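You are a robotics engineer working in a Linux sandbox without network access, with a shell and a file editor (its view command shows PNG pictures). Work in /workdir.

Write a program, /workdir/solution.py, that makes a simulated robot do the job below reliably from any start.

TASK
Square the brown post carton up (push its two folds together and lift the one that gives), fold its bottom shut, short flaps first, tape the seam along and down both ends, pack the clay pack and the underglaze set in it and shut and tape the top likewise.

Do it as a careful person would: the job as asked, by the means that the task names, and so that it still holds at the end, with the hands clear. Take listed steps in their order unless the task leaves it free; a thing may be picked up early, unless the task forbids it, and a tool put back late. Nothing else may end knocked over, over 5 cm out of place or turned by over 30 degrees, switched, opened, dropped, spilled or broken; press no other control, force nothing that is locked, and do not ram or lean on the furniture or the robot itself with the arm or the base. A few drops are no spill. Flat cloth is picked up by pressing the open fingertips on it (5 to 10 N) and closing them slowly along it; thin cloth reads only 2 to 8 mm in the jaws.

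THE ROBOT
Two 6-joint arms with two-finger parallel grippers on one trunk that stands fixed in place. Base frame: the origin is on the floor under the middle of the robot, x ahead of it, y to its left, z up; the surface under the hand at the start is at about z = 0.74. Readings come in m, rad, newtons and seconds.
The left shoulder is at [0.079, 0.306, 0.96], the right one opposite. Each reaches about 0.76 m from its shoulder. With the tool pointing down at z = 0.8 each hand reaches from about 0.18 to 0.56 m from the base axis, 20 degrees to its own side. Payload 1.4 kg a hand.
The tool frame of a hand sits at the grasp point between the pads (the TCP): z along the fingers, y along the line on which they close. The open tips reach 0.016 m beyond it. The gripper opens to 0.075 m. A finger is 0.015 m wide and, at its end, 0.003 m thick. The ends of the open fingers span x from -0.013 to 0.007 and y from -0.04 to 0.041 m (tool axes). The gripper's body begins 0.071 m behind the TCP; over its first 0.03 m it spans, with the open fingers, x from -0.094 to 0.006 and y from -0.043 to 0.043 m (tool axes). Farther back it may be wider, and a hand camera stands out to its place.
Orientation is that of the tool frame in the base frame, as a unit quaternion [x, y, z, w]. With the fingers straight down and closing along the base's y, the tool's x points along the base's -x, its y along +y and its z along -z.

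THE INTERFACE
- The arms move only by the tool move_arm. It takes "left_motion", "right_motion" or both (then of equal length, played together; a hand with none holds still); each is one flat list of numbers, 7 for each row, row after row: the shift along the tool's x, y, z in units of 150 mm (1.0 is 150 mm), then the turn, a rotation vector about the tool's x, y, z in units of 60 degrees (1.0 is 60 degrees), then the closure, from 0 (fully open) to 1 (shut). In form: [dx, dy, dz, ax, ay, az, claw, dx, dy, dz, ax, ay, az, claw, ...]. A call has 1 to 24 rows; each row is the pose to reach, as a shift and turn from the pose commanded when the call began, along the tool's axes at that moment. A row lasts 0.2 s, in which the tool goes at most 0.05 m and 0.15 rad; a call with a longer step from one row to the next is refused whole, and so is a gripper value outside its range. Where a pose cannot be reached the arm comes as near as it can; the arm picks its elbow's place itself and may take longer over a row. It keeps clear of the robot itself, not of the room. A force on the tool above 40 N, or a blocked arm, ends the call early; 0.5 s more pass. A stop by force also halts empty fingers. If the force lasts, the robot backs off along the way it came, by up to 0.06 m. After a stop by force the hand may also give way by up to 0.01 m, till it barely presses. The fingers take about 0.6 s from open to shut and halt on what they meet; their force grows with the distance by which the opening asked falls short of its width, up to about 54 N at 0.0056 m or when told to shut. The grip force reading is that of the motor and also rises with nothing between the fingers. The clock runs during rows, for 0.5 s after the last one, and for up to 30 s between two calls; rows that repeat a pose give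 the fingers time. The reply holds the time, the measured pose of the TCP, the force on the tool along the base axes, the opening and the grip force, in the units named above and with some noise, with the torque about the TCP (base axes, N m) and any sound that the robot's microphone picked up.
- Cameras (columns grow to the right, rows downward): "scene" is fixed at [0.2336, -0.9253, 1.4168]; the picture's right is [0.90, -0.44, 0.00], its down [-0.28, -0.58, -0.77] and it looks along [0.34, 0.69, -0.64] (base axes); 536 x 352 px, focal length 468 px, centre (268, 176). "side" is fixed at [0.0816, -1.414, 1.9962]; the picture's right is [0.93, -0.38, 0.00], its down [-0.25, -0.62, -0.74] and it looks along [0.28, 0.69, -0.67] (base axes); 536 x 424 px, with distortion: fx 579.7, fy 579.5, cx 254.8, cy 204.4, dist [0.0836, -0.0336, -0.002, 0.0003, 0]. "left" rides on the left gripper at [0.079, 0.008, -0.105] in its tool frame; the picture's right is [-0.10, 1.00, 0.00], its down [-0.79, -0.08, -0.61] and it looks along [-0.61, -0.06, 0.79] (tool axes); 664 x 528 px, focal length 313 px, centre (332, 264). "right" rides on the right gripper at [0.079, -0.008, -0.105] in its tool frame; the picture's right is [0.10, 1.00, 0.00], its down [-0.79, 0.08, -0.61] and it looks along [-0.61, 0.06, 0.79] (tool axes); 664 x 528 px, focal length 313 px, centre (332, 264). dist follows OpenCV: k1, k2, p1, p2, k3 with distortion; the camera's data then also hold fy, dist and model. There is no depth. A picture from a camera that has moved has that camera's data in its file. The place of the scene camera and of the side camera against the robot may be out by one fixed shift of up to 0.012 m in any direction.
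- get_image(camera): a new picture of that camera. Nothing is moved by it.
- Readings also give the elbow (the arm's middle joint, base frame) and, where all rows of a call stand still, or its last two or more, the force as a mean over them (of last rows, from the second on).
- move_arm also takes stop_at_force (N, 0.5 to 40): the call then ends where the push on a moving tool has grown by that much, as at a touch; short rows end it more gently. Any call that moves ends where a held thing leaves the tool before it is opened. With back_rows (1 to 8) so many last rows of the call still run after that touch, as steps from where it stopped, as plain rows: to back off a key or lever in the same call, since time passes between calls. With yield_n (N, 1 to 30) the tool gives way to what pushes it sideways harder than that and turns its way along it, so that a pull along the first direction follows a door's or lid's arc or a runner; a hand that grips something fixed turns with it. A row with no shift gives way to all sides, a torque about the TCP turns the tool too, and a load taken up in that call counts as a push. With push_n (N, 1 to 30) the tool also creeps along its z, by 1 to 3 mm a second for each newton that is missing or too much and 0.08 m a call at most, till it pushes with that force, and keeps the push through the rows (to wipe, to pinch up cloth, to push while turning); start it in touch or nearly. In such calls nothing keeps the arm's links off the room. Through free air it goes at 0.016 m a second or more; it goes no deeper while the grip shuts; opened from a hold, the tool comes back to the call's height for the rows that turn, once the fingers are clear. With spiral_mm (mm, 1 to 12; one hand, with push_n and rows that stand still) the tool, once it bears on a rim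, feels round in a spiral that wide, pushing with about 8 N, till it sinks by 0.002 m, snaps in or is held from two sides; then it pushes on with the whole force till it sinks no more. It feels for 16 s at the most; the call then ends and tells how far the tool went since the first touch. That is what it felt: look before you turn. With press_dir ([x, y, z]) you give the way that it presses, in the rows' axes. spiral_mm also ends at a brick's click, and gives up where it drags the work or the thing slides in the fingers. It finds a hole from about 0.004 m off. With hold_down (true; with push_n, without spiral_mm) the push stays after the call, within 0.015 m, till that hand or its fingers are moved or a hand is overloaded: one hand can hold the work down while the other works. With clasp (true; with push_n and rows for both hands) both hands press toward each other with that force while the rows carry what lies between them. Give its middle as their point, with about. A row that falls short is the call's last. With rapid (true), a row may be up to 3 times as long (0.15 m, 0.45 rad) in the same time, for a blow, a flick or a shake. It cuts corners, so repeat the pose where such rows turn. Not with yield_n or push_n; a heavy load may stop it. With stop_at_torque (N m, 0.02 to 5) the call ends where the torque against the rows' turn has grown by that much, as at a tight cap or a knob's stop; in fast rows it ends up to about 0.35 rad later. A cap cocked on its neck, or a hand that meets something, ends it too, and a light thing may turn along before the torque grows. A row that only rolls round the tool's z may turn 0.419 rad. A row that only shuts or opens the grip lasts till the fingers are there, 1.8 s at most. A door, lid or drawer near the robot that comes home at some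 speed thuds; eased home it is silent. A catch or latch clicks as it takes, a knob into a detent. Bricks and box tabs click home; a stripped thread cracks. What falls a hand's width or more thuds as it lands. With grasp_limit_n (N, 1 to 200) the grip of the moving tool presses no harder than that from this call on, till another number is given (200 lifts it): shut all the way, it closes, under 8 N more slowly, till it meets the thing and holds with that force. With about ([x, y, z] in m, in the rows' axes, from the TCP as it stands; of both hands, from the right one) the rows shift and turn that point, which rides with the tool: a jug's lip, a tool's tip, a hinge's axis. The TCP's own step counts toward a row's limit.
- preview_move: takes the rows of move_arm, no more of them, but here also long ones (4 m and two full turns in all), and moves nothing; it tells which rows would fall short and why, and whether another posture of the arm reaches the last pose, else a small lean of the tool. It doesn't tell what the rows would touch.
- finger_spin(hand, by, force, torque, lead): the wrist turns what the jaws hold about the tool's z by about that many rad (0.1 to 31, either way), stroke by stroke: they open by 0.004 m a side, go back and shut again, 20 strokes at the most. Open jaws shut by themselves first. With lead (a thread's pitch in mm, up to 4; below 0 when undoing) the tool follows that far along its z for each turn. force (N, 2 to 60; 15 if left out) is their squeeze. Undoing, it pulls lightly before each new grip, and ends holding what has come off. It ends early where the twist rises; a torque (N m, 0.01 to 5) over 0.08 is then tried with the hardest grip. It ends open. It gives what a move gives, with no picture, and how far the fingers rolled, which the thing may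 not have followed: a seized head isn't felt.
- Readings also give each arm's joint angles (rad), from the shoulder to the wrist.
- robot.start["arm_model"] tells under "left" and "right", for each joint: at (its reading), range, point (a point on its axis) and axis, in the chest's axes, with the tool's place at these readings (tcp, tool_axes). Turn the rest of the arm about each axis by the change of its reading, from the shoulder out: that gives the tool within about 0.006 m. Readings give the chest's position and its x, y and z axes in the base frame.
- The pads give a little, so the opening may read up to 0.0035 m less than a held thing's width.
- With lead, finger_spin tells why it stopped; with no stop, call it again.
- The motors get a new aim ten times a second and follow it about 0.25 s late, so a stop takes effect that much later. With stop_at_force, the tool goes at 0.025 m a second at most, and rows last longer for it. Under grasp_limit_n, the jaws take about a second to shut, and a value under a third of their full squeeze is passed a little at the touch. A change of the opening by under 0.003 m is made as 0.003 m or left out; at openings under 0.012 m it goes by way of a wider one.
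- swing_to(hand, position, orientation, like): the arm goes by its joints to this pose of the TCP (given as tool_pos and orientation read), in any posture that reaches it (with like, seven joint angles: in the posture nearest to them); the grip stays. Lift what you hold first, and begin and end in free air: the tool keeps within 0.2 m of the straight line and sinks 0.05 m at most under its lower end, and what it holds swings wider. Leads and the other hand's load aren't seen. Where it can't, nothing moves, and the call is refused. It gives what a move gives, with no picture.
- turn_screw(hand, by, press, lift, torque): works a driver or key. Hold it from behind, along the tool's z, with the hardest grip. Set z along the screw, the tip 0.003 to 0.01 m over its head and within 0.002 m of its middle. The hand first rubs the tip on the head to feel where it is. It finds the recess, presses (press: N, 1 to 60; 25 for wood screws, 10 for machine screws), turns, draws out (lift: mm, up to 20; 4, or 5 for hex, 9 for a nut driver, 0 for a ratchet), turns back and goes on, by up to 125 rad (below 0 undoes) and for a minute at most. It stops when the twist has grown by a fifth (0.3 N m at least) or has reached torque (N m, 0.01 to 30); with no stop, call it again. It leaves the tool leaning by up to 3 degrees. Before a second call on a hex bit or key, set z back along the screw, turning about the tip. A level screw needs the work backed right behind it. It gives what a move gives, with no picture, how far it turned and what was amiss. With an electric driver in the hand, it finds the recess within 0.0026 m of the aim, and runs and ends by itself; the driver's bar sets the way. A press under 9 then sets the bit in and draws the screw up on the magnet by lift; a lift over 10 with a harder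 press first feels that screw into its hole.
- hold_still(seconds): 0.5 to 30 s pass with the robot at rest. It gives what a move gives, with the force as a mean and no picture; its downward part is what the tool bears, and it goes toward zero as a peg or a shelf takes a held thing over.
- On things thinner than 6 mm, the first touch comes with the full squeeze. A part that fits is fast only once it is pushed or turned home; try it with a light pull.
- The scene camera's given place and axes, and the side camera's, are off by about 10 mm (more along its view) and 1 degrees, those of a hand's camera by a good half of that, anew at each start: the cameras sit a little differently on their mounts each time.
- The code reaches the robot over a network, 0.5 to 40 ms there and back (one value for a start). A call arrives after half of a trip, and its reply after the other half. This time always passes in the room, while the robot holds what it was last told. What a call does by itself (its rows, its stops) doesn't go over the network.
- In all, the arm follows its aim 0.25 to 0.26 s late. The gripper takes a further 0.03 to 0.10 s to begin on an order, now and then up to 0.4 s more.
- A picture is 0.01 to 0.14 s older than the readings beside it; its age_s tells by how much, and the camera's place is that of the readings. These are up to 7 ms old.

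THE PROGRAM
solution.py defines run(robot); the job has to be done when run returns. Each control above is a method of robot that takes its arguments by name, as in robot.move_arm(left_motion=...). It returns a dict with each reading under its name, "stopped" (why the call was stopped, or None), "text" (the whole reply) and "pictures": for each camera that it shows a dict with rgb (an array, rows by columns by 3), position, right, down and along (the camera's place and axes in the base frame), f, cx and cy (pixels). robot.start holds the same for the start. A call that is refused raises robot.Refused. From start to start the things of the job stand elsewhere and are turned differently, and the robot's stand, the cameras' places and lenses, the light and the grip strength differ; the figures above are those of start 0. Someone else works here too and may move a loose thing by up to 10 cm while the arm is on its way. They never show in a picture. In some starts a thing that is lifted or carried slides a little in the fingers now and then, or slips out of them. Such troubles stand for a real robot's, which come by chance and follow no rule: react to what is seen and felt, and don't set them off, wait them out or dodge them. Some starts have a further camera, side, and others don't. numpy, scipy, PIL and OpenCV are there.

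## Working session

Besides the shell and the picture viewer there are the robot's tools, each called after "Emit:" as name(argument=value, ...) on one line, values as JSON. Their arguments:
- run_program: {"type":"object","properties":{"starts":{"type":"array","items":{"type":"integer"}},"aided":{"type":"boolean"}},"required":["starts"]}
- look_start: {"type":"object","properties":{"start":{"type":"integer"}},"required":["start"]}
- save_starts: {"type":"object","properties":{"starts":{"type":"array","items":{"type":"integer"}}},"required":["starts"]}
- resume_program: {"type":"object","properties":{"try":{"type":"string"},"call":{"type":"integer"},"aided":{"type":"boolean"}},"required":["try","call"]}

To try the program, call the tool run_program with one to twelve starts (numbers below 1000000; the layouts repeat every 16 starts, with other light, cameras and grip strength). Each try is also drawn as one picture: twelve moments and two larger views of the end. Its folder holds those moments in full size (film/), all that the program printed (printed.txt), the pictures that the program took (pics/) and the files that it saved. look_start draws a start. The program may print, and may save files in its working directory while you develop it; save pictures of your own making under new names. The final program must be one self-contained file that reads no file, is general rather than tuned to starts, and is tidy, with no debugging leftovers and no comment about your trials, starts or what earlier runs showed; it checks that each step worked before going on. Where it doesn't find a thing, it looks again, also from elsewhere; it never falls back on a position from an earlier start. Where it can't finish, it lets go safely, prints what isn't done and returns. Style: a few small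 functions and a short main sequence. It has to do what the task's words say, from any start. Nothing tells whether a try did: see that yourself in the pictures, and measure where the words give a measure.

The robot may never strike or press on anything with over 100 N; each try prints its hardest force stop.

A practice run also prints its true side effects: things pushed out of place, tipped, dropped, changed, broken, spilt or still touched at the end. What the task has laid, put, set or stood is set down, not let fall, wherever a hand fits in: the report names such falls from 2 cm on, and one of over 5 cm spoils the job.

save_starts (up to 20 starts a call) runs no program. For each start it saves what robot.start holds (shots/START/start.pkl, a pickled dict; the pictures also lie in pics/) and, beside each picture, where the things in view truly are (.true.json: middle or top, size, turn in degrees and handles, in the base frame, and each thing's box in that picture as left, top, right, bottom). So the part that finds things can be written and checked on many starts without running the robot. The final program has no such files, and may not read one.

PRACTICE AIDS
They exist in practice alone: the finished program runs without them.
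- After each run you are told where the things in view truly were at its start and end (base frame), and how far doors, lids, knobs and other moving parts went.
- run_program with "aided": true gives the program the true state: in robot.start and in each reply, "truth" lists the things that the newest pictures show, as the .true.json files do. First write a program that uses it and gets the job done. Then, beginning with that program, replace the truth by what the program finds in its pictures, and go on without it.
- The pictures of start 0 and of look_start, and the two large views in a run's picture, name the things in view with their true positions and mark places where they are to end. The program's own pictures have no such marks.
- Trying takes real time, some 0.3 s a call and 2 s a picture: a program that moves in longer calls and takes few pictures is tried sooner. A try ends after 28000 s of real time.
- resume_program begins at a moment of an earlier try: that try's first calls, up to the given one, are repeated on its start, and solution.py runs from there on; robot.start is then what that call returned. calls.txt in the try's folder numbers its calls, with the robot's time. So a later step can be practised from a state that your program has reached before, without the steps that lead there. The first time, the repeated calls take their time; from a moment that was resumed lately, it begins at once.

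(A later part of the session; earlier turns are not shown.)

```bash
cd /workdir/src; ls -la; wc -l p*.py; cat p1_core.py
```

```text
total 152
drwxr-xr-x 2 agent agent  4096 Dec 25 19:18 .
drwxr-xr-x 9 agent agent  4096 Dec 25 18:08 ..
-rw-r--r-- 1 agent agent  5660 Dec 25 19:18 dbg.py
-rw-r--r-- 1 agent agent  2193 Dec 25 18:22 lay.pk
-rw-r--r-- 1 agent agent   750 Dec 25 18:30 mk.py
-rw-r--r-- 1 agent agent   760 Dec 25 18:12 o_cal.py
-rw-r--r-- 1 agent agent  1040 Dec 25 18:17 o_col.py
-rw-r--r-- 1 agent agent    88 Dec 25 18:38 o_f.py
-rw-r--r-- 1 agent agent  1399 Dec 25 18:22 o_lay.py
-rw-r--r-- 1 agent agent   587 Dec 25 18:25 o_leaf.py
-rw-r--r-- 1 agent agent   535 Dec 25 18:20 o_m.py
-rw-r--r-- 1 agent agent   798 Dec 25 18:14 o_mos.py
-rw-r--r-- 1 agent agent  1222 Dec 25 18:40 o_r.py
-rw-r--r-- 1 agent agent   630 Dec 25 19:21 o_t.py
-rw-r--r-- 1 agent agent   426 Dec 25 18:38 o_v.py
-rw-r--r-- 1 agent agent   356 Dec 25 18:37 o_v2.py
-rw-r--r-- 1 agent agent  3974 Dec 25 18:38 off.py
-rw-r--r-- 1 agent agent 11444 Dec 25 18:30 p1_core.py
-rw-r--r-- 1 agent agent  5329 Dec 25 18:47 p2_cal.py
-rw-r--r-- 1 agent agent 11585 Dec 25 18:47 p3_vision.py
-rw-r--r-- 1 agent agent  3662 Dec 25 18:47 p4_find.py
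-rw-r--r-- 1 agent agent  5090 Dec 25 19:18 p5_hands.py
-rw-r--r-- 1 agent agent  3991 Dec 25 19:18 p6_square.py
-rw-r--r-- 1 agent agent  6155 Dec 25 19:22 p7_fold.py
-rw-r--r-- 1 agent agent  3622 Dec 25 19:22 p8_tape.py
-rw-r--r-- 1 agent agent  3303 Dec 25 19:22 smoke.py
-rw-r--r-- 1 agent agent   512 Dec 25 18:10 x1.py
-rw-r--r-- 1 agent agent   336 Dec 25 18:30 x2.py
-rw-r--r-- 1 agent agent   345 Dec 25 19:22 x3.py
-rw-r--r-- 1 agent agent  1791 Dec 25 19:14 x4.py
  276 p1_core.py
  112 p2_cal.py
  237 p3_vision.py
   76 p4_find.py
  124 p5_hands.py
   93 p6_square.py
  150 p7_fold.py
   93 p8_tape.py
 1161 total
"""Square up, shut, pack and tape a post carton with two soft arms and their hand cameras.

Places are in the base frame with heights counted from the table top. On the carton, u runs
along the seam to the robot's right and v runs away from the robot.
"""
import cv2
import numpy as np
from scipy.optimize import least_squares, minimize
from scipy.spatial.transform import Rotation

X, Y, Z = np.eye(3)
rad, norm, inv = np.radians, np.linalg.norm, np.linalg.inv


class Trouble(Exception):
    """Something did not go as planned."""


# ---------------------------------------------------------------- geometry

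def unit(v):
    return np.asarray(v, float) / norm(v, axis=-1, keepdims=True)


def rot(v):
    return cv2.Rodrigues(np.asarray(v, float))[0]


def pose(p, R=np.eye(3)):
    T = np.eye(4)
    T[:3, :3], T[:3, 3] = R, p
    return T


def screw(x):
    """The pose for a shift and a rotation vector."""
    return pose(x[:3], rot(x[3:6]))


def between(A, B):
    """The shift and the rotation vector that lead from A to B, in A's axes."""
    D = inv(A) @ B
    return np.r_[D[:3, 3], Rotation.from_matrix(D[:3, :3]).as_rotvec()]


def put(T, points):
    return points @ T[:3, :3].T + T[:3, 3]


def moved(T, shift):
    return pose(shift) @ T


def level(p, yaw):
    return pose(p, rot(yaw * Z))


def heading(T):
    return np.arctan2(T[1, 0], T[0, 0])


def blend(A, B, part):
    """The pose part of the way from A to B."""
    return A @ screw(between(A, B) * part)


def wrap(angle, period=2 * np.pi):
    return (angle + period / 2) % period - period / 2


def tip(p, along, x):
    """The tool pose with the fingertips at p, pointing along a direction."""
    z = unit(along)
    y = unit(np.cross(z, x))
    return pose(p - 0.016 * z, np.column_stack([np.cross(y, z), y, z]))


# ---------------------------------------------------------------- arms

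LOW = np.array([-2.52, -1.47, 0.48, -1.47, 0.10, -1.99])
HIGH = np.array([2.95, 1.99, 2.99, 1.47, 3.04, 1.99])
UPPER, FORE, ELBOW_BEND = 0.264, 0.2523, 0.2402
STIFFNESS = np.array([80, 80, 80, 10, 10, 10.0])
FLEX = np.array([0.0012, 0.0012, 0.0012, 0.008, 0.010, 0.012])
FRICTION = np.array([0.0035, 0.0105, 0.0075, 0.0045, 0.0055, 0.0045])
HAND_WEIGHT, HAND_MIDDLE = np.array([0, 22, 8, 7, 8, 10.0]), np.array([-0.032, 0, -0.096])
TIPS = 0.016 * Z


class Arm:
    """One arm. `read` and `sent` are motor angles; `q` and `T` are the true angles and tool pose."""

    def __init__(self, bot, name, side):
        self.bot, self.name, self.side = bot, name, side
        self.claw, self.load, self.holds = 0.0, (0.0, TIPS), None
        self.set_errors(np.zeros(18))
        self.update(bot.robot.start)
        self.sent = self.read
        picture = bot.robot.start["pictures"][name]
        axes = np.column_stack([picture[k] for k in ("right", "down", "along")])
        self.mount = inv(self.place(self.read)) @ pose(picture["position"] - 0.74 * Z, axes)

    def set_errors(self, x):
        """Take the zero errors of the joints, and the errors of the shoulder's and camera's place."""
        self.zero, self.skew = x[:6], screw(x[12:])
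        self.base = moved(screw(x[6:12]), [0.06, -0.3 * self.side, 0.22])

    def update(self, reply):
        self.read = np.delete(reply[self.name + "_joint angles"], 2)
        self.width = reply[self.name + "_width"]

    @property
    def q(self):
        return self.read + self.bend(self.read)

    @property
    def T(self):
        return self.place(self.q)

    def chain(self, q):
        """The tool pose seen from the shoulder, and the Jacobian."""
        turn, aside, roll = self.side * np.array([q[0], np.pi / 2 - q[4], q[5]])
        out, n = np.array([[np.cos(turn), np.sin(turn), 0], [-np.sin(turn), np.cos(turn), 0]])
        upper, fore, hand = (np.sin(t) * out + np.cos(t) * Z for t in np.cumsum(q[1:4]) - [0, ELBOW_BEND, 0])
        joints = np.cumsum([0 * Z, 0.02 * out, UPPER * upper, FORE * fore, 0.074 * hand, 0 * Z], 0)
        z, x0 = np.cos(aside) * hand + np.sin(aside) * n, np.cross(n, hand)
        x = np.cos(roll) * x0 + np.sin(roll) * np.cross(z, x0)
        p = joints[-1] + 0.1663 * z + 0.044 * x
        axes = np.array([self.side * Z, n, n, n, self.side * x0, self.side * z])
        return pose(p, np.column_stack([x, np.cross(z, x), z])), np.c_[np.cross(axes, p - joints), axes].T

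    def place(self, q):
        return self.base @ self.chain(q)[0]

    def angles(self, T):
        """The joint angles for a tool pose, whether or not they are in range."""
        x, _, z, p = (inv(self.base) @ T)[:3].T
        wrist = p - 0.1663 * z - 0.044 * x
        out = unit(wrist * [1, 1, 0])
        n, pitch = np.cross(Z, out), np.arctan2(-z[2], z @ out)
        hand = np.cos(pitch) * out - np.sin(pitch) * Z
        w, x0 = wrist - 0.074 * hand - 0.02 * out, np.cross(n, hand)
        elbow = np.arccos(np.clip((w @ w - UPPER**2 - FORE**2) / (2 * UPPER * FORE), -1, 1))
        lift = np.arctan2(w @ out, w[2]) - np.arctan2(FORE * np.sin(elbow), UPPER + FORE * np.cos(elbow))
        turn, aside = np.arctan2(out[1], out[0]), np.arcsin(z @ n)
        roll = np.arctan2(np.cross(x0, x) @ z, x0 @ x)
        return np.array([self.side * turn, lift, elbow + ELBOW_BEND, pitch + np.pi / 2 - lift - elbow - ELBOW_BEND,
                         np.pi / 2 - self.side * aside, self.side * roll])

    def margin(self, T):
        """How far the pose is from the end of a joint; below zero it is out of reach."""
        q = self.angles(T) - self.zero
        return min(*(q - LOW), *(HIGH - q))

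    def reach(self, T):
        """Joint angles that put the fingertips where T has them, leaning as little as need be."""
        if self.margin(T) >= 0:
            return self.angles(T)
        low, high = LOW + self.zero, HIGH + self.zero
        miss = lambda q: between(T @ pose(TIPS), self.place(q) @ pose(TIPS)) * np.repeat([1, 0.02], 3)
        return least_squares(miss, np.clip(self.angles(T), low + 1e-3, high - 1e-3), bounds=(low, high)).x

    def torque(self, q, force, at):
        """The joint torques that give a force at a point of the tool."""
        T, J = self.chain(q)
        return J.T @ np.r_[force, np.cross(T[:3, :3] @ at, force)]

    def bend(self, q):
        """True less read joint angles."""
        weight, middle = self.load
        return self.zero + FLEX * (HAND_WEIGHT * self.torque(q, -Z, HAND_MIDDLE) + self.torque(q, -weight * Z, middle))

    def order(self, q, force=0 * Z, at=TIPS):
        """The motor angles that hold the soft arm at q while it pushes with a force."""
        weight, middle = self.load
        return (q - self.bend(q) + self.torque(q, weight * Z, middle) / STIFFNESS
                + self.torque(q, force, at) * (1 / STIFFNESS + FLEX))

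    def lead(self, qs, force=0 * Z, at=TIPS):
        """Motor angles that draw the arm through qs against the friction in its joints."""
        drag, orders = np.zeros(6), []
        for before, q in zip([self.q, *qs], qs):
            drag = np.clip(drag + 4 * (q - before), -FRICTION, FRICTION)
            orders.append(self.order(q, force, at) + drag)
        return orders

    def spring(self, T):
        """The force that holds the fingertips back from where T has them."""
        J = np.array([self.torque(self.q, e, TIPS) for e in (X, Y, Z)])
        return np.linalg.solve(J / STIFFNESS @ J.T, put(T, TIPS) - put(self.T, TIPS))

    def move(self, *poses, force=0 * Z, **how):
        self.bot.move({self: poses}, {self: force}, **how)

    def grip(self, claw, limit=200):
        self.claw = claw
        self.bot.send({self: [self.sent] * 6}, grasp_limit_n=limit)

    def regain(self):
        """After a call that was cut short, tell the motors anew to stay where they are."""
        self.sent = np.clip(self.order(self.q), LOW, HIGH)
        T = moved(self.chain(self.sent)[0], [0.06, -0.3 * self.side, 0.96])
        self.bot.call("swing_to", hand=self.name, position=T[:3, 3].tolist(),
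                      orientation=Rotation.from_matrix(T[:3, :3]).as_quat().tolist(),
                      like=np.insert(self.sent, 2, 0).tolist())


def pieces(A, B, step, turn):
    d = between(A, B)
    return int(max(norm(d[:3]) / step, norm(d[3:]) / turn)) + 1


class Bot:
    """Both arms."""

    def __init__(self, robot):
        self.robot = robot
        self.arms = self.left, self.right = Arm(self, "left", -1), Arm(self, "right", 1)

    def call(self, tool, **args):
        reply = getattr(self.robot, tool)(**args)
        for arm in self.arms:
            arm.update(reply)
        return reply

    def wait(self, seconds):
        self.call("hold_still", seconds=seconds)

    def send(self, orders, **options):
        """Play motor angles, given for each arm in equal numbers."""
        arms = list(orders)
        rows = [np.array([arm.sent for arm in arms])]
        for goal in np.clip(np.stack(list(orders.values()), 1), LOW - 0.04, HIGH + 0.04):
            n = max(pieces(arm.place(a), arm.place(b), 0.047, 0.14) for arm, a, b in zip(arms, rows[-1], goal))
            rows += list(np.linspace(rows[-1], goal, n + 1)[1:])
        for i in range(1, len(rows), 24):
            part, motions = np.array(rows[i:i + 24]), {}
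            for arm, qs in zip(arms, part.swapaxes(0, 1)):
                steps = [between(arm.place(arm.sent), arm.place(q)) / np.repeat([0.15, rad(60)], 3) for q in qs]
                motions[arm.name + "_motion"] = np.c_[steps, np.full(len(qs), arm.claw)].ravel().tolist()
                arm.sent = qs[-1]
            reply = self.call("move_arm", **motions, **options)
            if reply["stopped"] or "out of reach" in reply["text"]:
                for arm in arms:
                    arm.regain()
                raise Trouble(reply["stopped"] or "a hand could not get there")

    def move(self, ways, forces=None, at=TIPS, step=0.04):
        """Take each arm in straight lines through its poses, pushing with its force."""
        qs, now = {arm: [] for arm in ways}, [arm.T for arm in ways]
        for goals in zip(*ways.values()):
            n = max(pieces(A, B, step, min(0.12, 6 * step)) for A, B in zip(now, goals))
            for arm, A, B in zip(ways, now, goals):
                qs[arm] += [arm.reach(blend(A, B, k / n)) for k in range(1, n + 1)]
            now = goals
        self.send({arm: arm.lead(qs[arm], (forces or {}).get(arm, 0 * Z), at) for arm in ways})

    def swing(self, goals):
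        """Take each arm by its joints through free air to its angles."""
        n = int(max(abs(q - arm.q).max() for arm, q in goals.items()) / 0.1) + 1
        ease = np.minimum(np.arange(1, n + 2) / n, 1)[:, None]
        self.send({arm: arm.lead(arm.q + ease * (q - arm.q)) for arm, q in goals.items()})

    def settle(self, goals, step=0.04):
        """Move to poses and then work off what friction leaves of the way."""
        self.move({arm: [T] for arm, T in goals.items()}, step=step)
        for _ in range(3):
            orders = {}
            for arm, T in goals.items():
                q = arm.reach(T)
                if norm(put(arm.place(q), TIPS) - put(arm.T, TIPS)) > 0.001:
                    lag, miss = arm.sent - arm.order(arm.q), q - arm.q
                    fresh = np.clip(4 * miss, -FRICTION, FRICTION)
                    orders[arm] = [arm.order(q) + np.where((lag - fresh) * np.sign(miss) > 0, lag, fresh)]
            if orders:
                self.send(orders)
```

```bash
cd /workdir/src; cat p2_cal.py p3_vision.py
```

```text
# ---------------------------------------------------------------- cameras

HOME = rad([20, -1, 82, 78, 69, -20])
SURVEY = rad([[36, -26, 102, 70, 86, -41], [42, -26, 138, 29, 100, -39], [12, 22, 80, 72, 60, -89],
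              [7, 32, 63, 79, 49, -2], [-4, 28, 97, 48, 34, 82], [-43, 3, 145, 52, 20, 43],
              [-41, 13, 73, 78, 72, -8], [-9, -17, 92, 80, 108, -77], [30, -7, 139, 41, 148, -97],
              [28, 36, 74, 76, 122, -70], [26, 5, 80, 76, 105, 0], [20, -1, 82, 78, 69, -20]])
FINGERS = np.array([(220, 212), (264, 212), (264, 420), (305, 420), (305, 368), (395, 362), (388, 195), (432, 195),
                    (478, 262), (570, 322), (622, 400), (550, 490), (550, 528), (130, 528), (130, 478), (55, 400),
                    (82, 348), (188, 262)])

GREY, WHITE = (0, 360, 0, 0.17, 0.55), (0, 360, 0, 0.2, 1.18)
CARD, TAPE, RED = (18, 28, 0.32, 1, 0.08), (18, 28, 0.76, 1, 0.15), (350, 24, 0.62, 1, 0.15)
GREEN, PURPLE = (118, 60, 0.14, 1, 0.08), (255, 48, 0.18, 1, 0.1)


class View:
    """A picture from a hand camera."""

    def __init__(self, arm):
        picture = arm.bot.robot.get_image(camera=arm.name)["pictures"][arm.name]
        self.arm, self.read, self.rgb = arm, arm.read, picture["rgb"]
        self.C = arm.T @ arm.mount @ arm.skew
        self.f, self.centre = picture["f"], np.array([picture["cx"], picture["cy"]]) - 0.5
        free = cv2.fillPoly(np.ones(self.rgb.shape[:2], np.uint8), [FINGERS if arm.claw == 0 else cv2.convexHull(FINGERS)], 0)
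        self.free = free[:, ::-arm.side].copy()
        r, g, b = np.log(cv2.GaussianBlur(self.rgb.astype(np.float32), (0, 0), 0.7) + 25).transpose(2, 0, 1)
        self.tone = np.dstack([r - b, 2 * g - r - b, 0.2 * (r + g + b)])

    def project(self, points):
        p = (points - self.C[:3, 3]) @ self.C[:3, :3]
        return p[..., :2] / np.maximum(p[..., 2:], 0.01) * self.f + self.centre

    def mask(self, colour):
        """Where the picture has a colour, given by its hue and saturation against the table's grey."""
        balanced = cv2.blur(self.rgb, (3, 3)) / self.arm.grey
        hue, strength, light = cv2.split(cv2.cvtColor(balanced.astype(np.float32), cv2.COLOR_RGB2HSV))
        first, span, weakest, strongest, darkest = colour
        found = ((hue - first) % 360 <= span) & (strength >= weakest) & (strength <= strongest) & (light > darkest)
        return cv2.medianBlur(found.astype(np.uint8), 3)


def features(view):
    """Rays and descriptors of the picture's features."""
    points, looks = cv2.SIFT_create(1500, contrastThreshold=0.03).detectAndCompute(view.rgb, view.free)
    xy = (np.array([p.pt for p in points]) - 0.25 - view.centre) / view.f
    return np.c_[xy, np.ones(len(xy))], np.sqrt(looks / looks.sum(1, keepdims=True))


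def matches(views):
    """Rows of two view numbers and two rays that show the same point."""
    found, rows = [features(view) for view in views], []
    for a, (rays_a, looks_a) in enumerate(found):
        for b, (rays_b, looks_b) in enumerate(found[:a]):
            unlike = 1 - looks_a @ looks_b.T
            best, second = np.partition(unlike, 1)[:, :2].T
            clear = best < 0.6 * second
            p, q = rays_a[clear], rays_b[unlike.argmin(1)[clear]]
            if len(p) >= 15:
                _, agree = cv2.findEssentialMat(p[:, :2], q[:, :2], np.eye(3), cv2.USAC_MAGSAC, 0.999, 0.003)
                if agree is not None and agree.sum() >= 15:
                    k = np.flatnonzero(agree)[::agree.sum() // 50 + 1]
                    rows.append(np.c_[np.tile([a, b], (len(k), 1)), unit(p[k]), unit(q[k])])
    return np.vstack(rows)


def slopes(f, x, h):
    y = f(x)
    return np.array([(f(x + h * e) - y) / h for e in np.eye(len(x))]).T


def calibrate(bot, views):
    """Fit the arms' errors so that the rays to the same point meet; give the share that do."""
    pairs = matches(views)
    a, b = pairs[:, :2].T.astype(int)
    spread = np.tile(np.repeat([0.012, 0.05, 0.05, 0.05, 0.05, 0.05, 0.02, 0.008, 0.005, 0.01], [1] * 6 + [3] * 4), 2)
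    slack = np.repeat([0.0005, 0.0018], 3)

    def cameras(x):
        for arm, errors in zip(bot.arms, (x[:36] * spread).reshape(2, 18)):
            arm.set_errors(errors)
        return np.array([v.arm.place(v.read + v.arm.bend(v.read)) @ v.arm.mount @ v.arm.skew @ screw(play * slack)
                         for v, play in zip(views, x[36:].reshape(-1, 6))])

    def gaps(x):
        C = cameras(x)
        p, q = (C[a, :3, :3] @ pairs[:, 2:5, None])[..., 0], (C[b, :3, :3] @ pairs[:, 5:, None])[..., 0]
        base = C[a, :3, 3] - C[b, :3, 3]
        m, n = np.cross(base, p), np.cross(base, q)
        return (m * q).sum(1) / np.sqrt((m * m + n * n).sum(1)) * views[0].f

    x = np.zeros(36 + 6 * len(views))
    for k in range(24):
        if k % 4 == 0:
            J = slopes(gaps, x, 1e-4)
        r = gaps(x)
        w = 0.5 / (max(0.5, 30 * 0.7**k)**2 + r * r)
        x -= np.linalg.solve(J.T @ (w[:, None] * J) + np.eye(len(x)), J.T @ (w * r) + x)
    for view, C in zip(views, cameras(x)):
        view.C = C
    return (abs(gaps(x)) < 1).mean()


def survey(bot):
    """Look at the table from many postures."""
    views = []
    for q in SURVEY:
        bot.swing({arm: q for arm in bot.arms})
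        views += [View(arm) for arm in bot.arms]
    return views


# ---------------------------------------------------------------- fitting shapes to pictures

GRID = np.stack(np.meshgrid(np.arange(0.15, 0.85, 0.004), np.arange(-0.9, 0.6, 0.004), [0], indexing="ij"), -1)[:, :, 0]


def sample(image, at, mode=cv2.INTER_LINEAR):
    return cv2.remap(image, at.astype(np.float32), None, mode)


def share(views, masks, points):
    """For each point, the share of the pictures that have it in their mask."""
    hits = seen = 0.0
    for view, mask in zip(views, masks):
        at = view.project(points)
        hits, seen = hits + sample(mask & view.free, at, cv2.INTER_NEAREST), seen + sample(view.free, at, cv2.INTER_NEAREST)
    return hits / np.maximum(seen, min(len(views), 2))


def block(low, high):
    """The six faces of a box."""
    corners = np.array([[(low, high)[i >> k & 1][k] for k in range(3)] for i in range(8)], float)
    return corners[[[0, 2, 3, 1], [4, 5, 7, 6], [0, 1, 5, 4], [2, 6, 7, 3], [0, 4, 6, 2], [1, 3, 7, 5]]]


def sides(faces):
    return np.stack([faces, np.roll(faces, -1, 1)], 2).reshape(-1, 2, 3)


def hidden(points, faces, eye):
    """Which points lie behind one of the faces."""
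    a, b = faces[:, 1] - faces[:, 0], faces[:, 3] - faces[:, 0]
    M = inv(np.stack([a, b, np.cross(a, b)], 2))
    start, way = np.einsum("fij,fj->fi", M, eye - faces[:, 0]), np.einsum("fij,pj->pfi", M, points - eye)
    t = -start[:, 2] / (way[..., 2] + 1e-12)
    inside = (abs(start[:, :2] + t[..., None] * way[..., :2] - 0.5) < 0.5).all(2)
    return (inside & (t > 0) & (t < 1 - 0.002 / norm(points - eye, axis=1)[:, None])).any(1)


def nearest_edges(view, points, along, reach):
    """Where the picture has an edge across from each point, its normal, its weight, and whether it is in view."""
    at = view.project(points)
    way = unit(view.project(points + 0.01 * along) - at + 1e-9)
    normal, s = way[:, ::-1] * [1, -1], np.arange(-reach - 1.5, reach + 2)
    line = at[:, None] + s[:, None] * normal[:, None]
    step = norm(np.diff(sum(sample(view.tone, line + k * way[:, None]) for k in (-2, 0, 2)) / 3, axis=1), axis=2)
    a, b, c, s = step[:, :-2], step[:, 1:-1], step[:, 2:], s[2:-1] - 0.5
    peak = (b >= a) & (b >= c)
    best = np.arange(len(at)), (peak * np.minimum(b, 0.12) * np.exp(-(s / reach)**2)).argmax(1)
    shift = (s + np.clip(0.5 * (a - c) / np.minimum(a - 2 * b + c, -1e-6), -0.5, 0.5))[best]
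    in_view = sample(view.free, line, cv2.INTER_NEAREST).min(1)
    return at + shift[:, None] * normal, normal, in_view * (peak * np.clip(b / 0.04 - 0.25, 0, 1))[best], in_view


class Thing:
    """A thing with a pose T, the angles of its joints, and a body of four-sided faces."""
    joints, least_fill, least_sharp = np.zeros(0), 0.4, 0.35

    @property
    def middle(self):
        return put(self.T, self.faces(self.joints)).mean((0, 1))

    def edges(self, joints):
        return sides(self.faces(joints))

    def changed(self, x):
        """The pose and the joints after a shift, a turn about the middle and a change of the joints."""
        return pose(self.T[:3, 3] + x[:3], rot(x[3:6]) @ self.T[:3, :3]), self.joints + x[6:]

    def shape(self, x, part):
        T, joints = self.changed(x)
        return put(T, part(joints))

    def mask(self, view):
        return cv2.morphologyEx(view.mask(self.colour), cv2.MORPH_CLOSE, np.ones((9, 9)))

    def cover(self, x, views, masks):
        """How many pixels of the silhouettes have the thing's colour, and how many there are."""
        faces, hits, area = self.shape(x, self.faces), 0, 1
        for view, (mask, free) in zip(views, masks):
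            inside = np.zeros_like(mask)
            for face in ((view.project(faces) - 1) / 3 * 16).astype(np.int32):
                cv2.fillConvexPoly(inside, face, 1, shift=4)
            hits, area = hits + cv2.countNonZero(inside & mask), area + cv2.countNonZero(inside & free)
        return hits, area

    def overlap(self, views, masks, spread):
        """The change that lays the silhouettes best on the thing's colour."""
        def score(x):
            hits, area = self.cover(x, views, masks)
            return hits - 0.6 * self.least_fill * area - 3 * norm(x / (spread + 1e-9))**2

        rng, x = np.random.default_rng(0), 0 * spread
        best = score(x)
        for size in np.geomspace(1, 0.02, 200 * np.count_nonzero(spread)):
            trial = x + size * spread * rng.normal(size=len(x)) * (rng.random(len(x)) < 0.5)
            if (better := score(trial)) > best:
                x, best = trial, better
        return x

    def snap(self, views, x, spread):
        """The change that lays the edges best on those of the pictures, and the share that then fit."""
        ends, x0 = self.shape(x, self.edges), x
        counts = np.maximum(norm(ends[:, 1] - ends[:, 0], axis=1) / 0.006, 1).astype(int)
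        edge = np.repeat(np.arange(len(counts)), counts)
        t = np.concatenate([(np.arange(n) + 0.5) / n for n in counts])[:, None]

        def outline(x):
            a, b = self.shape(x, self.edges)[edge].swapaxes(0, 1)
            return a + t * (b - a), b - a

        def misses(x):
            points = outline(x)[0]
            return np.concatenate([((view.project(points[k]) - at) * normal).sum(1)
                                   for view, k, at, normal in zip(views, shown, ats, normals)])

        for reach in (8, 5, 3, 2):
            (points, along), faces = outline(x), self.shape(x, self.faces)
            shown = [~hidden(points, faces, view.C[:3, 3]) for view in views]
            ats, normals, weights, in_view = zip(*(nearest_edges(view, points[k], along[k], reach)
                                                   for view, k in zip(views, shown)))
            J = slopes(lambda d: misses(x + d * spread), 0 * x, 0.001)
            for _ in range(4):
                r = misses(x)
                w = 0.1 * np.concatenate(weights) / (1 + (4 * r / reach)**2)
                x = x - spread * np.linalg.solve(J.T @ (w[:, None] * J) + np.eye(len(x)),
                                                 J.T @ (w * r) + (x - x0) / (spread + 1e-9))
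        return x, np.concatenate(weights) @ (abs(misses(x)) < 1.5) / (np.concatenate(in_view).sum() + 20)

    def fit(self, views, spread=(0.02, 0.02, 0, 0, 0, 0.3)):
        """Fit the thing to the pictures near where it is thought to be; tell whether it is there."""
        spread = np.pad(spread, (0, 6 + len(self.joints) - len(spread)))
        few, fits = views[::len(views) // 12 | 1], []
        masks = [((self.mask(view) & view.free)[1::3, 1::3], view.free[1::3, 1::3]) for view in few]
        for start in 0 * spread, self.overlap(few, masks, spread):
            x, sharp = self.snap(views, start, spread / 3)
            fits.append((np.divide(*self.cover(x, few, masks)), sharp, x))
        self.filled, self.sharp, x = max(fits, key=lambda fit: fit[0] + fit[1])
        if self.filled < self.least_fill or self.sharp < self.least_sharp:
            return False
        self.T, self.joints = self.changed(x)
        return True

    def seek(self, views, table):
        """Put the thing where the pictures show most of its colour on the table."""
        votes = share(views, [self.mask(view) for view in views], GRID + self.middle * Z) * table
        votes = cv2.GaussianBlur(votes, (0, 0), self.radius / 0.004)
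        self.T = moved(self.T, GRID.reshape(-1, 3)[votes.argmax()] - self.middle * [1, 1, 0])


class Pack(Thing):
    radius, squeeze = 0.02, 25

    def __init__(self, name, size, colour, weight):
        self.name, self.size, self.colour, self.weight, self.width = name, np.array(size), colour, weight, size[1]
        self.T = pose(size[2] / 2 * Z)

    def faces(self, joints):
        return block(-self.size / 2, self.size / 2)

    def mask(self, view):
        mask = cv2.morphologyEx(view.mask(self.colour), cv2.MORPH_OPEN, np.ones((3, 3)))
        label = view.mask(WHITE) & cv2.dilate(mask, np.ones((25, 25)))
        mask = cv2.morphologyEx(mask | label, cv2.MORPH_CLOSE, np.ones((19, 19)))
        for patch in cv2.findContours(mask, cv2.RETR_EXTERNAL, cv2.CHAIN_APPROX_SIMPLE)[0]:
            cv2.fillConvexPoly(mask, cv2.convexHull(patch), 1)
        return mask

    def grasps(self, *tilts):
        """Tool poses across the pack, in its frame, that lean so many degrees toward the camera."""
        return [level(0 * Z, turn) @ tip([shift, 0, self.size[2] / 2 - 0.024], rot(-rad(tilt) * Y) @ -Z, -X)
                for turn in (0, np.pi) for tilt in tilts for shift in (0, -0.015, 0.015)]


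class Gun(Thing):
    """The tape gun's red handle and hub: x runs from the handle to the roller, z along the axle."""
    name, colour, radius, weight, width, squeeze = "tape gun", RED, 0.04, 4.1, 0.022, 200
    AXLE, ROLLER = np.array([0.035, 0.0085, 0]), np.array([0.1415, -0.0505, 0])
    HANDLE = block([-0.155, -0.027, -0.015], [-0.032, -0.006, 0.015])
    RING = np.array([rot(turn * Z) @ X for turn in rad(np.arange(0, 360, 18))])

    def __init__(self):
        self.T = pose(0.029 * Z)

    def faces(self, joints):
        return np.vstack([self.HANDLE, (self.AXLE + 0.037 * self.RING + 0.027 * Z).reshape(4, 5, 3).swapaxes(0, 1)])

    def edges(self, joints):
        rims = np.array([0.037 * self.RING + 0.027 * Z, 0.0545 * self.RING + 0.025 * Z])
        return np.vstack([sides(self.HANDLE), sides(self.AXLE + rims)])


class Carton(Thing):
    """The carton: x along the seam, y along the tube, z across it.

    Its joints are the angle between two walls, the four bottom flaps (toward -y) and the four top flaps.
    Of each four, the first and third are the long ones.
    """
    name, colour, radius, least_fill, least_sharp = "carton", CARD, 0.08, 0.88, 0.25
    WALL, BOTTOM, TOP = 0, np.arange(1, 5), np.arange(5, 9)

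    def __init__(self):
        self.T, self.joints = level(0.078 * Z, -np.pi / 2), np.r_[rad(2), np.zeros(8)]

    @property
    def frame(self):
        """The frame of u, v and up, on the table under the carton."""
        return level(self.T[:3, 3] * [1, 1, 0], wrap(heading(self.T) + np.pi / 2, np.pi) - np.pi / 2)

    @property
    def lid(self):
        """The same axes, in the middle of the standing carton's upper face."""
        return level(put(self.T, 0.075 * np.cos(self.joints[0]) * X) + 0.0535 * Z, heading(self.frame))

    @property
    def upper(self):
        """The joints of the flaps that point up."""
        return self.TOP if self.T[2, 1] > 0 else self.BOTTOM

    def rested(self, T):
        """The pose let down onto the table."""
        return moved(T, -put(T, self.faces(self.joints))[..., 2].min() * Z)

    def faces(self, joints):
        slant = np.cos(joints[0]) * X + np.sin(joints[0]) * Z
        ways = np.array([X, slant, -X, -slant])[:, None]
        out = ways[..., ::-1] * [1, 0, -1]
        corners = np.cumsum([[-0.11, 0, -0.075], 0.22 * X, 0.15 * slant, -0.22 * X, -0.15 * slant], 0)
        lines = np.stack([corners[:-1], corners[1:]], 1) + 0.003 * out + 0.0015 * ways * [[-1], [1]]
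        half = np.array([0.0505, 0.047, 0.0505, 0.047])[:, None, None] * Y
        faces = [np.hstack([lines - half, (lines + half)[:, ::-1]])]
        for end, angles in ((-1, joints[self.BOTTOM]), (1, joints[self.TOP])):
            cos, sin = np.cos(angles)[:, None, None], np.sin(angles)[:, None, None]
            hinge = lines + end * half + 0.003 * (ways * [[1], [-1]] + (cos - 1) * out + sin * end * Y)
            faces.append(np.hstack([hinge, (hinge + 0.0762 * (cos * end * Y - sin * out))[:, ::-1]]))
        return np.vstack(faces)
```

```bash
cd /workdir/src; cat p4_find.py p5_hands.py p6_square.py
```

```text
def find_table(bot, views):
    """Learn the table's grey in each camera, and where its edges are."""
    for arm in bot.arms:
        spots = [(view, view.project(GRID[60:110:2, 60:280:2])) for view in views if view.arm is arm]
        colours = np.vstack([sample(view.rgb, at)[sample(view.free, at) > 0] for view, at in spots])
        arm.grey = np.median(colours[colours[:, 2] > 0.85 * colours[:, 0]], 0)
    top = (share(views, [view.mask(GREY) for view in views], GRID) > 0.6).astype(np.uint8)
    _, parts, sizes, _ = cv2.connectedComponentsWithStats(cv2.morphologyEx(top, cv2.MORPH_OPEN, np.ones((3, 3))))
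    top = parts == 1 + sizes[1:, -1].argmax()
    bot.front = GRID[top.sum(1) > 50, 0, 0].min()
    near = GRID[..., 0] < bot.front + 0.4
    ys = GRID[0, (top & near).sum(0) > 40, 1]
    bot.left_edge = ys.max()
    bot.table = near & (GRID[..., 0] > bot.front) & (GRID[..., 1] > ys.min()) & (GRID[..., 1] < ys.max())


def level_by(bot, views, things):
    """Tilt and lift the calibration so that these things lie on the table."""
    feet = []
    for thing in things:
        thing.seek(views, bot.table)
        if not thing.fit(views, [0.03, 0.03, 0, 0, 0, 0.8]):
            raise Trouble(f"the {thing.name} was not found")
        height, tilt = thing.T[2, 3], 0.02 * (thing is bot.carton)
        spread = np.r_[0.005, 0.005, 0.005, tilt, tilt, 0.03, 0 * thing.joints]
        T = thing.changed(thing.snap(views, thing.snap(views, 0 * spread, spread)[0], spread)[0])[0]
        under = [[u, v, -height] for u in (-0.11, 0.26) for v in (-0.12, 0.12)] if tilt else [-height * Z] * 2
        feet += list(put(T, np.array(under)))
        thing.T = level([*T[:2, 3], height], heading(T))
    x, y, z = np.transpose(feet)
    a, b, c = np.linalg.lstsq(np.c_[x, y, 1 + 0 * z], z, rcond=None)[0]
    upright = pose(-c * Z, rot([-b, a, 0]))
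    for arm in bot.arms:
        arm.base = upright @ arm.base
    for view in views:
        view.C = upright @ view.C


def get_bearings(bot):
    bot.carton, bot.gun = Carton(), Gun()
    bot.packs = [Pack("clay pack", [0.1, 0.052, 0.034], GREEN, 3), Pack("underglaze set", [0.12, 0.045, 0.036], PURPLE, 1.5)]
    bot.things = [bot.carton, bot.gun, *bot.packs]
    views = survey(bot)
    if calibrate(bot, views) < 0.6:
        raise Trouble("the pictures do not agree with the arms' readings")
    find_table(bot, views)
    level_by(bot, views, [bot.carton])
    level_by(bot, views, bot.things)


def gaze(arm, target, eye=(0.28, 0.25, 0.31)):
    """The joint angles from which the hand's camera sees the target, from high up on its own side."""
    eye = np.array([eye[0], -arm.side * np.clip(eye[1] - arm.side * target[1], 0.15, 0.5), eye[2]])
    way = unit(target - eye)
    return arm.reach(tip(eye, way + 0.2 * unit(np.cross(way, np.cross(way, Z))), -Z))


def look(bot, thing, bends=(), guesses=()):
    """Find a thing anew with the free hands' cameras; bends tell how unsure its joints are."""
    views, guesses = [], guesses or [thing.T]
    arms = [arm for arm in bot.arms if arm.holds is None]
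    for arm in arms:
        arm.claw = 0.0
    for eye in (0.28, 0.25, 0.31), (0.42, 0.3, 0.33), (0.24, 0.15, 0.36):
        bot.swing({arm: gaze(arm, thing.middle, eye) for arm in arms})
        views += [View(arm) for arm in arms]
        for thing.T in guesses:
            if thing.fit(views, [0.02, 0.02, 0, 0, 0, 0.3, *bends]):
                return views
        for thing.T in guesses:
            thing.seek(views, bot.table)
            if thing.fit(views, [0.03, 0.03, 0, 0, 0, 0.8, *bends]):
                return views
    raise Trouble(f"the {thing.name} was not found")


# ---------------------------------------------------------------- handling

def poke(arm, p, pitch=rad(58)):
    """The tool pose with the fingertips at p, pointing down and away from the shoulder."""
    out = unit((p - arm.base[:3, 3]) * [1, 1, 0])
    return tip(p, np.cos(pitch) * out - np.sin(pitch) * Z, -Z)


def raised(T, height):
    return moved(T, max(height - put(T, TIPS)[2], 0) * Z)


def travel(bot, goals, height):
    """Take the hands up to a height, across, and down to their poses."""
    bot.move({arm: [raised(arm.T, height)] for arm in goals})
    bot.swing({arm: arm.reach(raised(T, height)) for arm, T in goals.items()})
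    bot.move({arm: [T] for arm, T in goals.items()})


def lift_off(bot, arms, height=0.12):
    bot.move({arm: [moved(arm.T, height * Z)] for arm in arms})


def touch_down(bot, goals):
    """Lower the fingertips till they rest on what lies at their poses; give the poses where they do."""
    bot.settle({arm: moved(T, 0.008 * Z) for arm, T in goals.items()}, step=0.02)
    bot.move({arm: [moved(T, -0.007 * Z)] for arm, T in goals.items()}, step=0.005)
    return {arm: moved(T, (put(arm.T, TIPS) - put(T, TIPS)) * Z) for arm, T in goals.items()}


def steer(bot, start, end, points, press):
    """Press fingertips on points of a thing and slide it over the table from one frame to another."""
    def poses(part):
        return {arm: poke(arm, put(blend(start, end, part), np.array(p))) for arm, p in points.items()}

    for arm in points:
        arm.claw = 1.0
    travel(bot, {arm: moved(T, 0.03 * Z) for arm, T in poses(0).items()}, max(p[2] for p in points.values()) + 0.1)
    touch_down(bot, poses(0))
    bot.move({arm: [T] for arm, T in poses(0).items()}, {arm: -press * Z for arm in points})
    for part in np.linspace(0.25, 1, 4):
        ways = {arm: [poses(part - 0.125)[arm], T] for arm, T in poses(part).items()}
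        pulls = {arm: press * (0.4 * unit(put(b, TIPS) - put(a, TIPS)) - Z) for arm, (a, b) in ways.items()}
        bot.move(ways, pulls, step=0.012)
    lift_off(bot, points)


def clearance(T, other):
    """How far the open fingers stay from another pack."""
    fingers = np.array([[x, y, 0] for x in (-0.015, 0.007) for y in (-0.043, 0.043)])
    return (abs(put(inv(other.T) @ T, fingers)) - other.size / 2)[:, :2].max(1).min()


def best_grasp(arm, pack, grasps):
    """The grasp that is in reach, upright and clear of the other pack."""
    other = next(p for p in arm.bot.packs if p is not pack)
    return max(grasps, key=lambda G: min(arm.margin(pack.T @ G), 0.05) * 4 - 0.3 * (1 + G[2, 2])
               - abs(put(G, TIPS)[0]) + 15 * min(clearance(pack.T @ G, other), 0.008))


def pick(arm, thing, grasp, twist=np.eye(4)):
    """Take a thing off the table; twist is how the closing jaws will turn it."""
    bot, arm.claw = arm.bot, 0.0
    travel(bot, {arm: moved(thing.T @ twist @ grasp, 0.1 * Z)}, 0.24)
    before = thing.T
    if not thing.fit([View(arm)]) or norm(between(before, thing.T) * [1, 1, 1, 0, 0, 0.1]) > 0.025:
        raise Trouble(f"the {thing.name} is no longer where it was")
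    T = thing.T @ twist @ grasp
    bot.settle({arm: moved(T, 0.045 * Z)})
    bot.settle({arm: T}, step=0.015)
    if norm(put(arm.T, TIPS) - put(T, TIPS)) > 0.008:
        raise Trouble(f"the fingers did not get round the {thing.name}")
    arm.grip(1.0, thing.squeeze)
    if abs(arm.width - thing.width) > 0.007:
        arm.grip(0.0)
        raise Trouble(f"the {thing.name} is not in the fingers")
    thing.T = thing.T @ twist
    arm.holds, thing.hand = thing, inv(thing.T) @ arm.T
    thing.hand[1, 3] = grasp[1, 3]
    arm.load = thing.weight, inv(thing.hand)[:3, 3]
    arm.move(moved(arm.T, 0.05 * Z), step=0.02)


def set_down(arm, place, claw=0.0):
    """Lower the held thing to a pose and let go of it."""
    bot, thing = arm.bot, arm.holds
    T = place @ thing.hand
    bot.settle({arm: moved(T, 0.02 * Z)}, step=0.02)
    arm.load = 0.0, TIPS
    arm.move(moved(T, -0.004 * Z), step=0.006)
    arm.move(arm.T)
    arm.grip(claw)
    arm.holds, thing.T = None, place
    arm.move(moved(arm.T, 0.06 * Z), step=0.02)


def withdraw(bot):
    """Get both hands up and free, whatever they were doing."""
    for arm in bot.arms:
        if arm.holds is not None and arm.width < arm.holds.width - 0.008:
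            arm.holds, arm.load = None, (0.0, TIPS)
    bot.move({arm: [raised(moved(arm.T, -0.04 * arm.T[:3, 2]), 0.1), raised(moved(arm.T, -0.04 * arm.T[:3, 2]), 0.29)]
              for arm in bot.arms}, step=0.025)
    for arm in bot.arms:
        if arm.holds is not None:
            travel(bot, {arm: moved(arm.holds.T @ arm.holds.hand, 0.06 * Z)}, 0.29)
            set_down(arm, arm.holds.T)


def until(bot, done, act, check, what, tries=4):
    """Act and check till it is done."""
    for _ in range(tries):
        if done():
            return
        try:
            act()
        except Trouble as trouble:
            print(f"{what}: {trouble}")
            withdraw(bot)
        check()
    if not done():
        raise Trouble(f"{what} did not work")


# ---------------------------------------------------------------- making room and squaring up

def flat_spot(bot):
    return level([max(0.47, bot.front + 0.15), max(bot.gun.T[1, 3] + 0.44, -0.025), 0], -np.pi / 2)


def berths(bot):
    """The two places at the table's left end where the packs wait."""
    x, y = max(bot.front + 0.07, 0.37), min(bot.left_edge - 0.05, 0.38)
    return np.array([[x, y, 0], [x + 0.135, y, 0]])


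def parked(bot, pack):
    return norm((berths(bot) - pack.T[:3, 3])[:, :2], axis=1).min() < 0.03


def park(bot, pack):
    """Move a pack to the table's left end; from out of reach, first draw it nearer."""
    arm, other = bot.left, next(p for p in bot.packs if p is not pack)
    grasp = best_grasp(arm, pack, pack.grasps(15, 25, 35, 45))
    if arm.margin(pack.T @ grasp) < -0.1:
        nearer = 0.11 * unit((arm.base[:3, 3] - pack.T[:3, 3]) * [1, 1, 0])
        return steer(bot, pack.T, moved(pack.T, nearer), {arm: pack.size * Z / 2}, 7)
    berth = max(berths(bot), key=lambda p: norm(p - other.T[:3, 3])) + pack.size * Z / 2
    place = max((level(berth, yaw) for yaw in (0, np.pi)), key=lambda P: arm.margin(P @ grasp))
    pick(arm, pack, grasp)
    travel(bot, {arm: moved(place @ pack.hand, 0.05 * Z)}, 0.07)
    set_down(arm, place)
    lift_off(bot, [arm])


def near(A, B, shift, turn):
    d = between(A, B)
    return norm(d[:3]) < shift and norm(d[3:]) < turn


def make_room(bot):
    """Put the packs aside and slide the flat carton to where both hands reach it."""
    carton, spot = bot.carton, flat_spot(bot)
    for pack in sorted(bot.packs, key=lambda p: -p.T[1, 3]):
        until(bot, lambda: parked(bot, pack), lambda: park(bot, pack), lambda: look(bot, pack),
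              f"moving the {pack.name} aside", 5)
    look(bot, carton)
    points = {bot.left: [-0.06, -0.02, 0.007], bot.right: [0.2, -0.02, 0.011]}
    until(bot, lambda: near(carton.frame, spot, 0.025, rad(7)), lambda: steer(bot, carton.frame, spot, points, 5),
          lambda: look(bot, carton), "sliding the carton into reach")


def lift_fold(bot, furthest, seconds):
    """Hold the left fold's layer down by its flap, lift the right fold and push it toward the left one."""
    left, right, F = bot.left, bot.right, bot.carton.frame

    def holder(v, z):
        return F @ tip([0.02, v, z], [0.1, 0.66, -0.75], -X)

    def lifter(u, z):
        return F @ tip([u, -0.025, z], [-0.55, 0.3, -0.75], -Y)

    def arc(angle):
        return lifter(0.11 + 0.13 * np.cos(angle) + 0.005 * np.sin(angle), 0.003 + 0.125 * np.sin(angle) - 0.01 * np.cos(angle))

    left.claw = right.claw = 1.0
    travel(bot, {left: holder(-0.14, 0.03), right: lifter(0.278, 0.03)}, 0.22)
    rest = touch_down(bot, {left: holder(-0.14, 0), right: lifter(0.278, 0)})
    zl, zr = (put(rest[arm], TIPS)[2] for arm in bot.arms)
    for v in np.linspace(-0.138, -0.118, 5):
        bot.settle({left: holder(v, zl + 0.0045)})
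    left.move(holder(-0.118, zl + 0.0015), force=-9 * Z)
    bot.settle({right: lifter(0.275, zr + 0.001)})
    right.move(lifter(0.245, zr + 0.001), step=0.005)
    way = [arc(angle) for angle in np.linspace(rad(10), furthest, 14)]
    right.move(*way, step=0.01)
    see(bot, 'over')
    bot.wait(seconds)
    right.move(*way[:4:-1], lifter(0.28, 0.12), step=0.02)
    left.move(holder(-0.125, 0.015), holder(-0.18, 0.06), step=0.015)
    bot.move({arm: [raised(arm.T, 0.24)] for arm in bot.arms})


def square_up(bot):
    """Open the carton into a tube. Folded card springs back, so it is bent well past square."""
    carton, furthest = bot.carton, rad(138)

    def bend():
        nonlocal furthest
        if carton.joints[carton.WALL] > rad(60):
            furthest = min(furthest + rad(89) - carton.joints[carton.WALL], rad(155))
        lift_fold(bot, furthest, 20)
        carton.joints[carton.WALL] = rad(85)

    until(bot, lambda: carton.joints[carton.WALL] > rad(86), bend, lambda: look(bot, carton, [0.6]), "squaring the carton up", 6)
```

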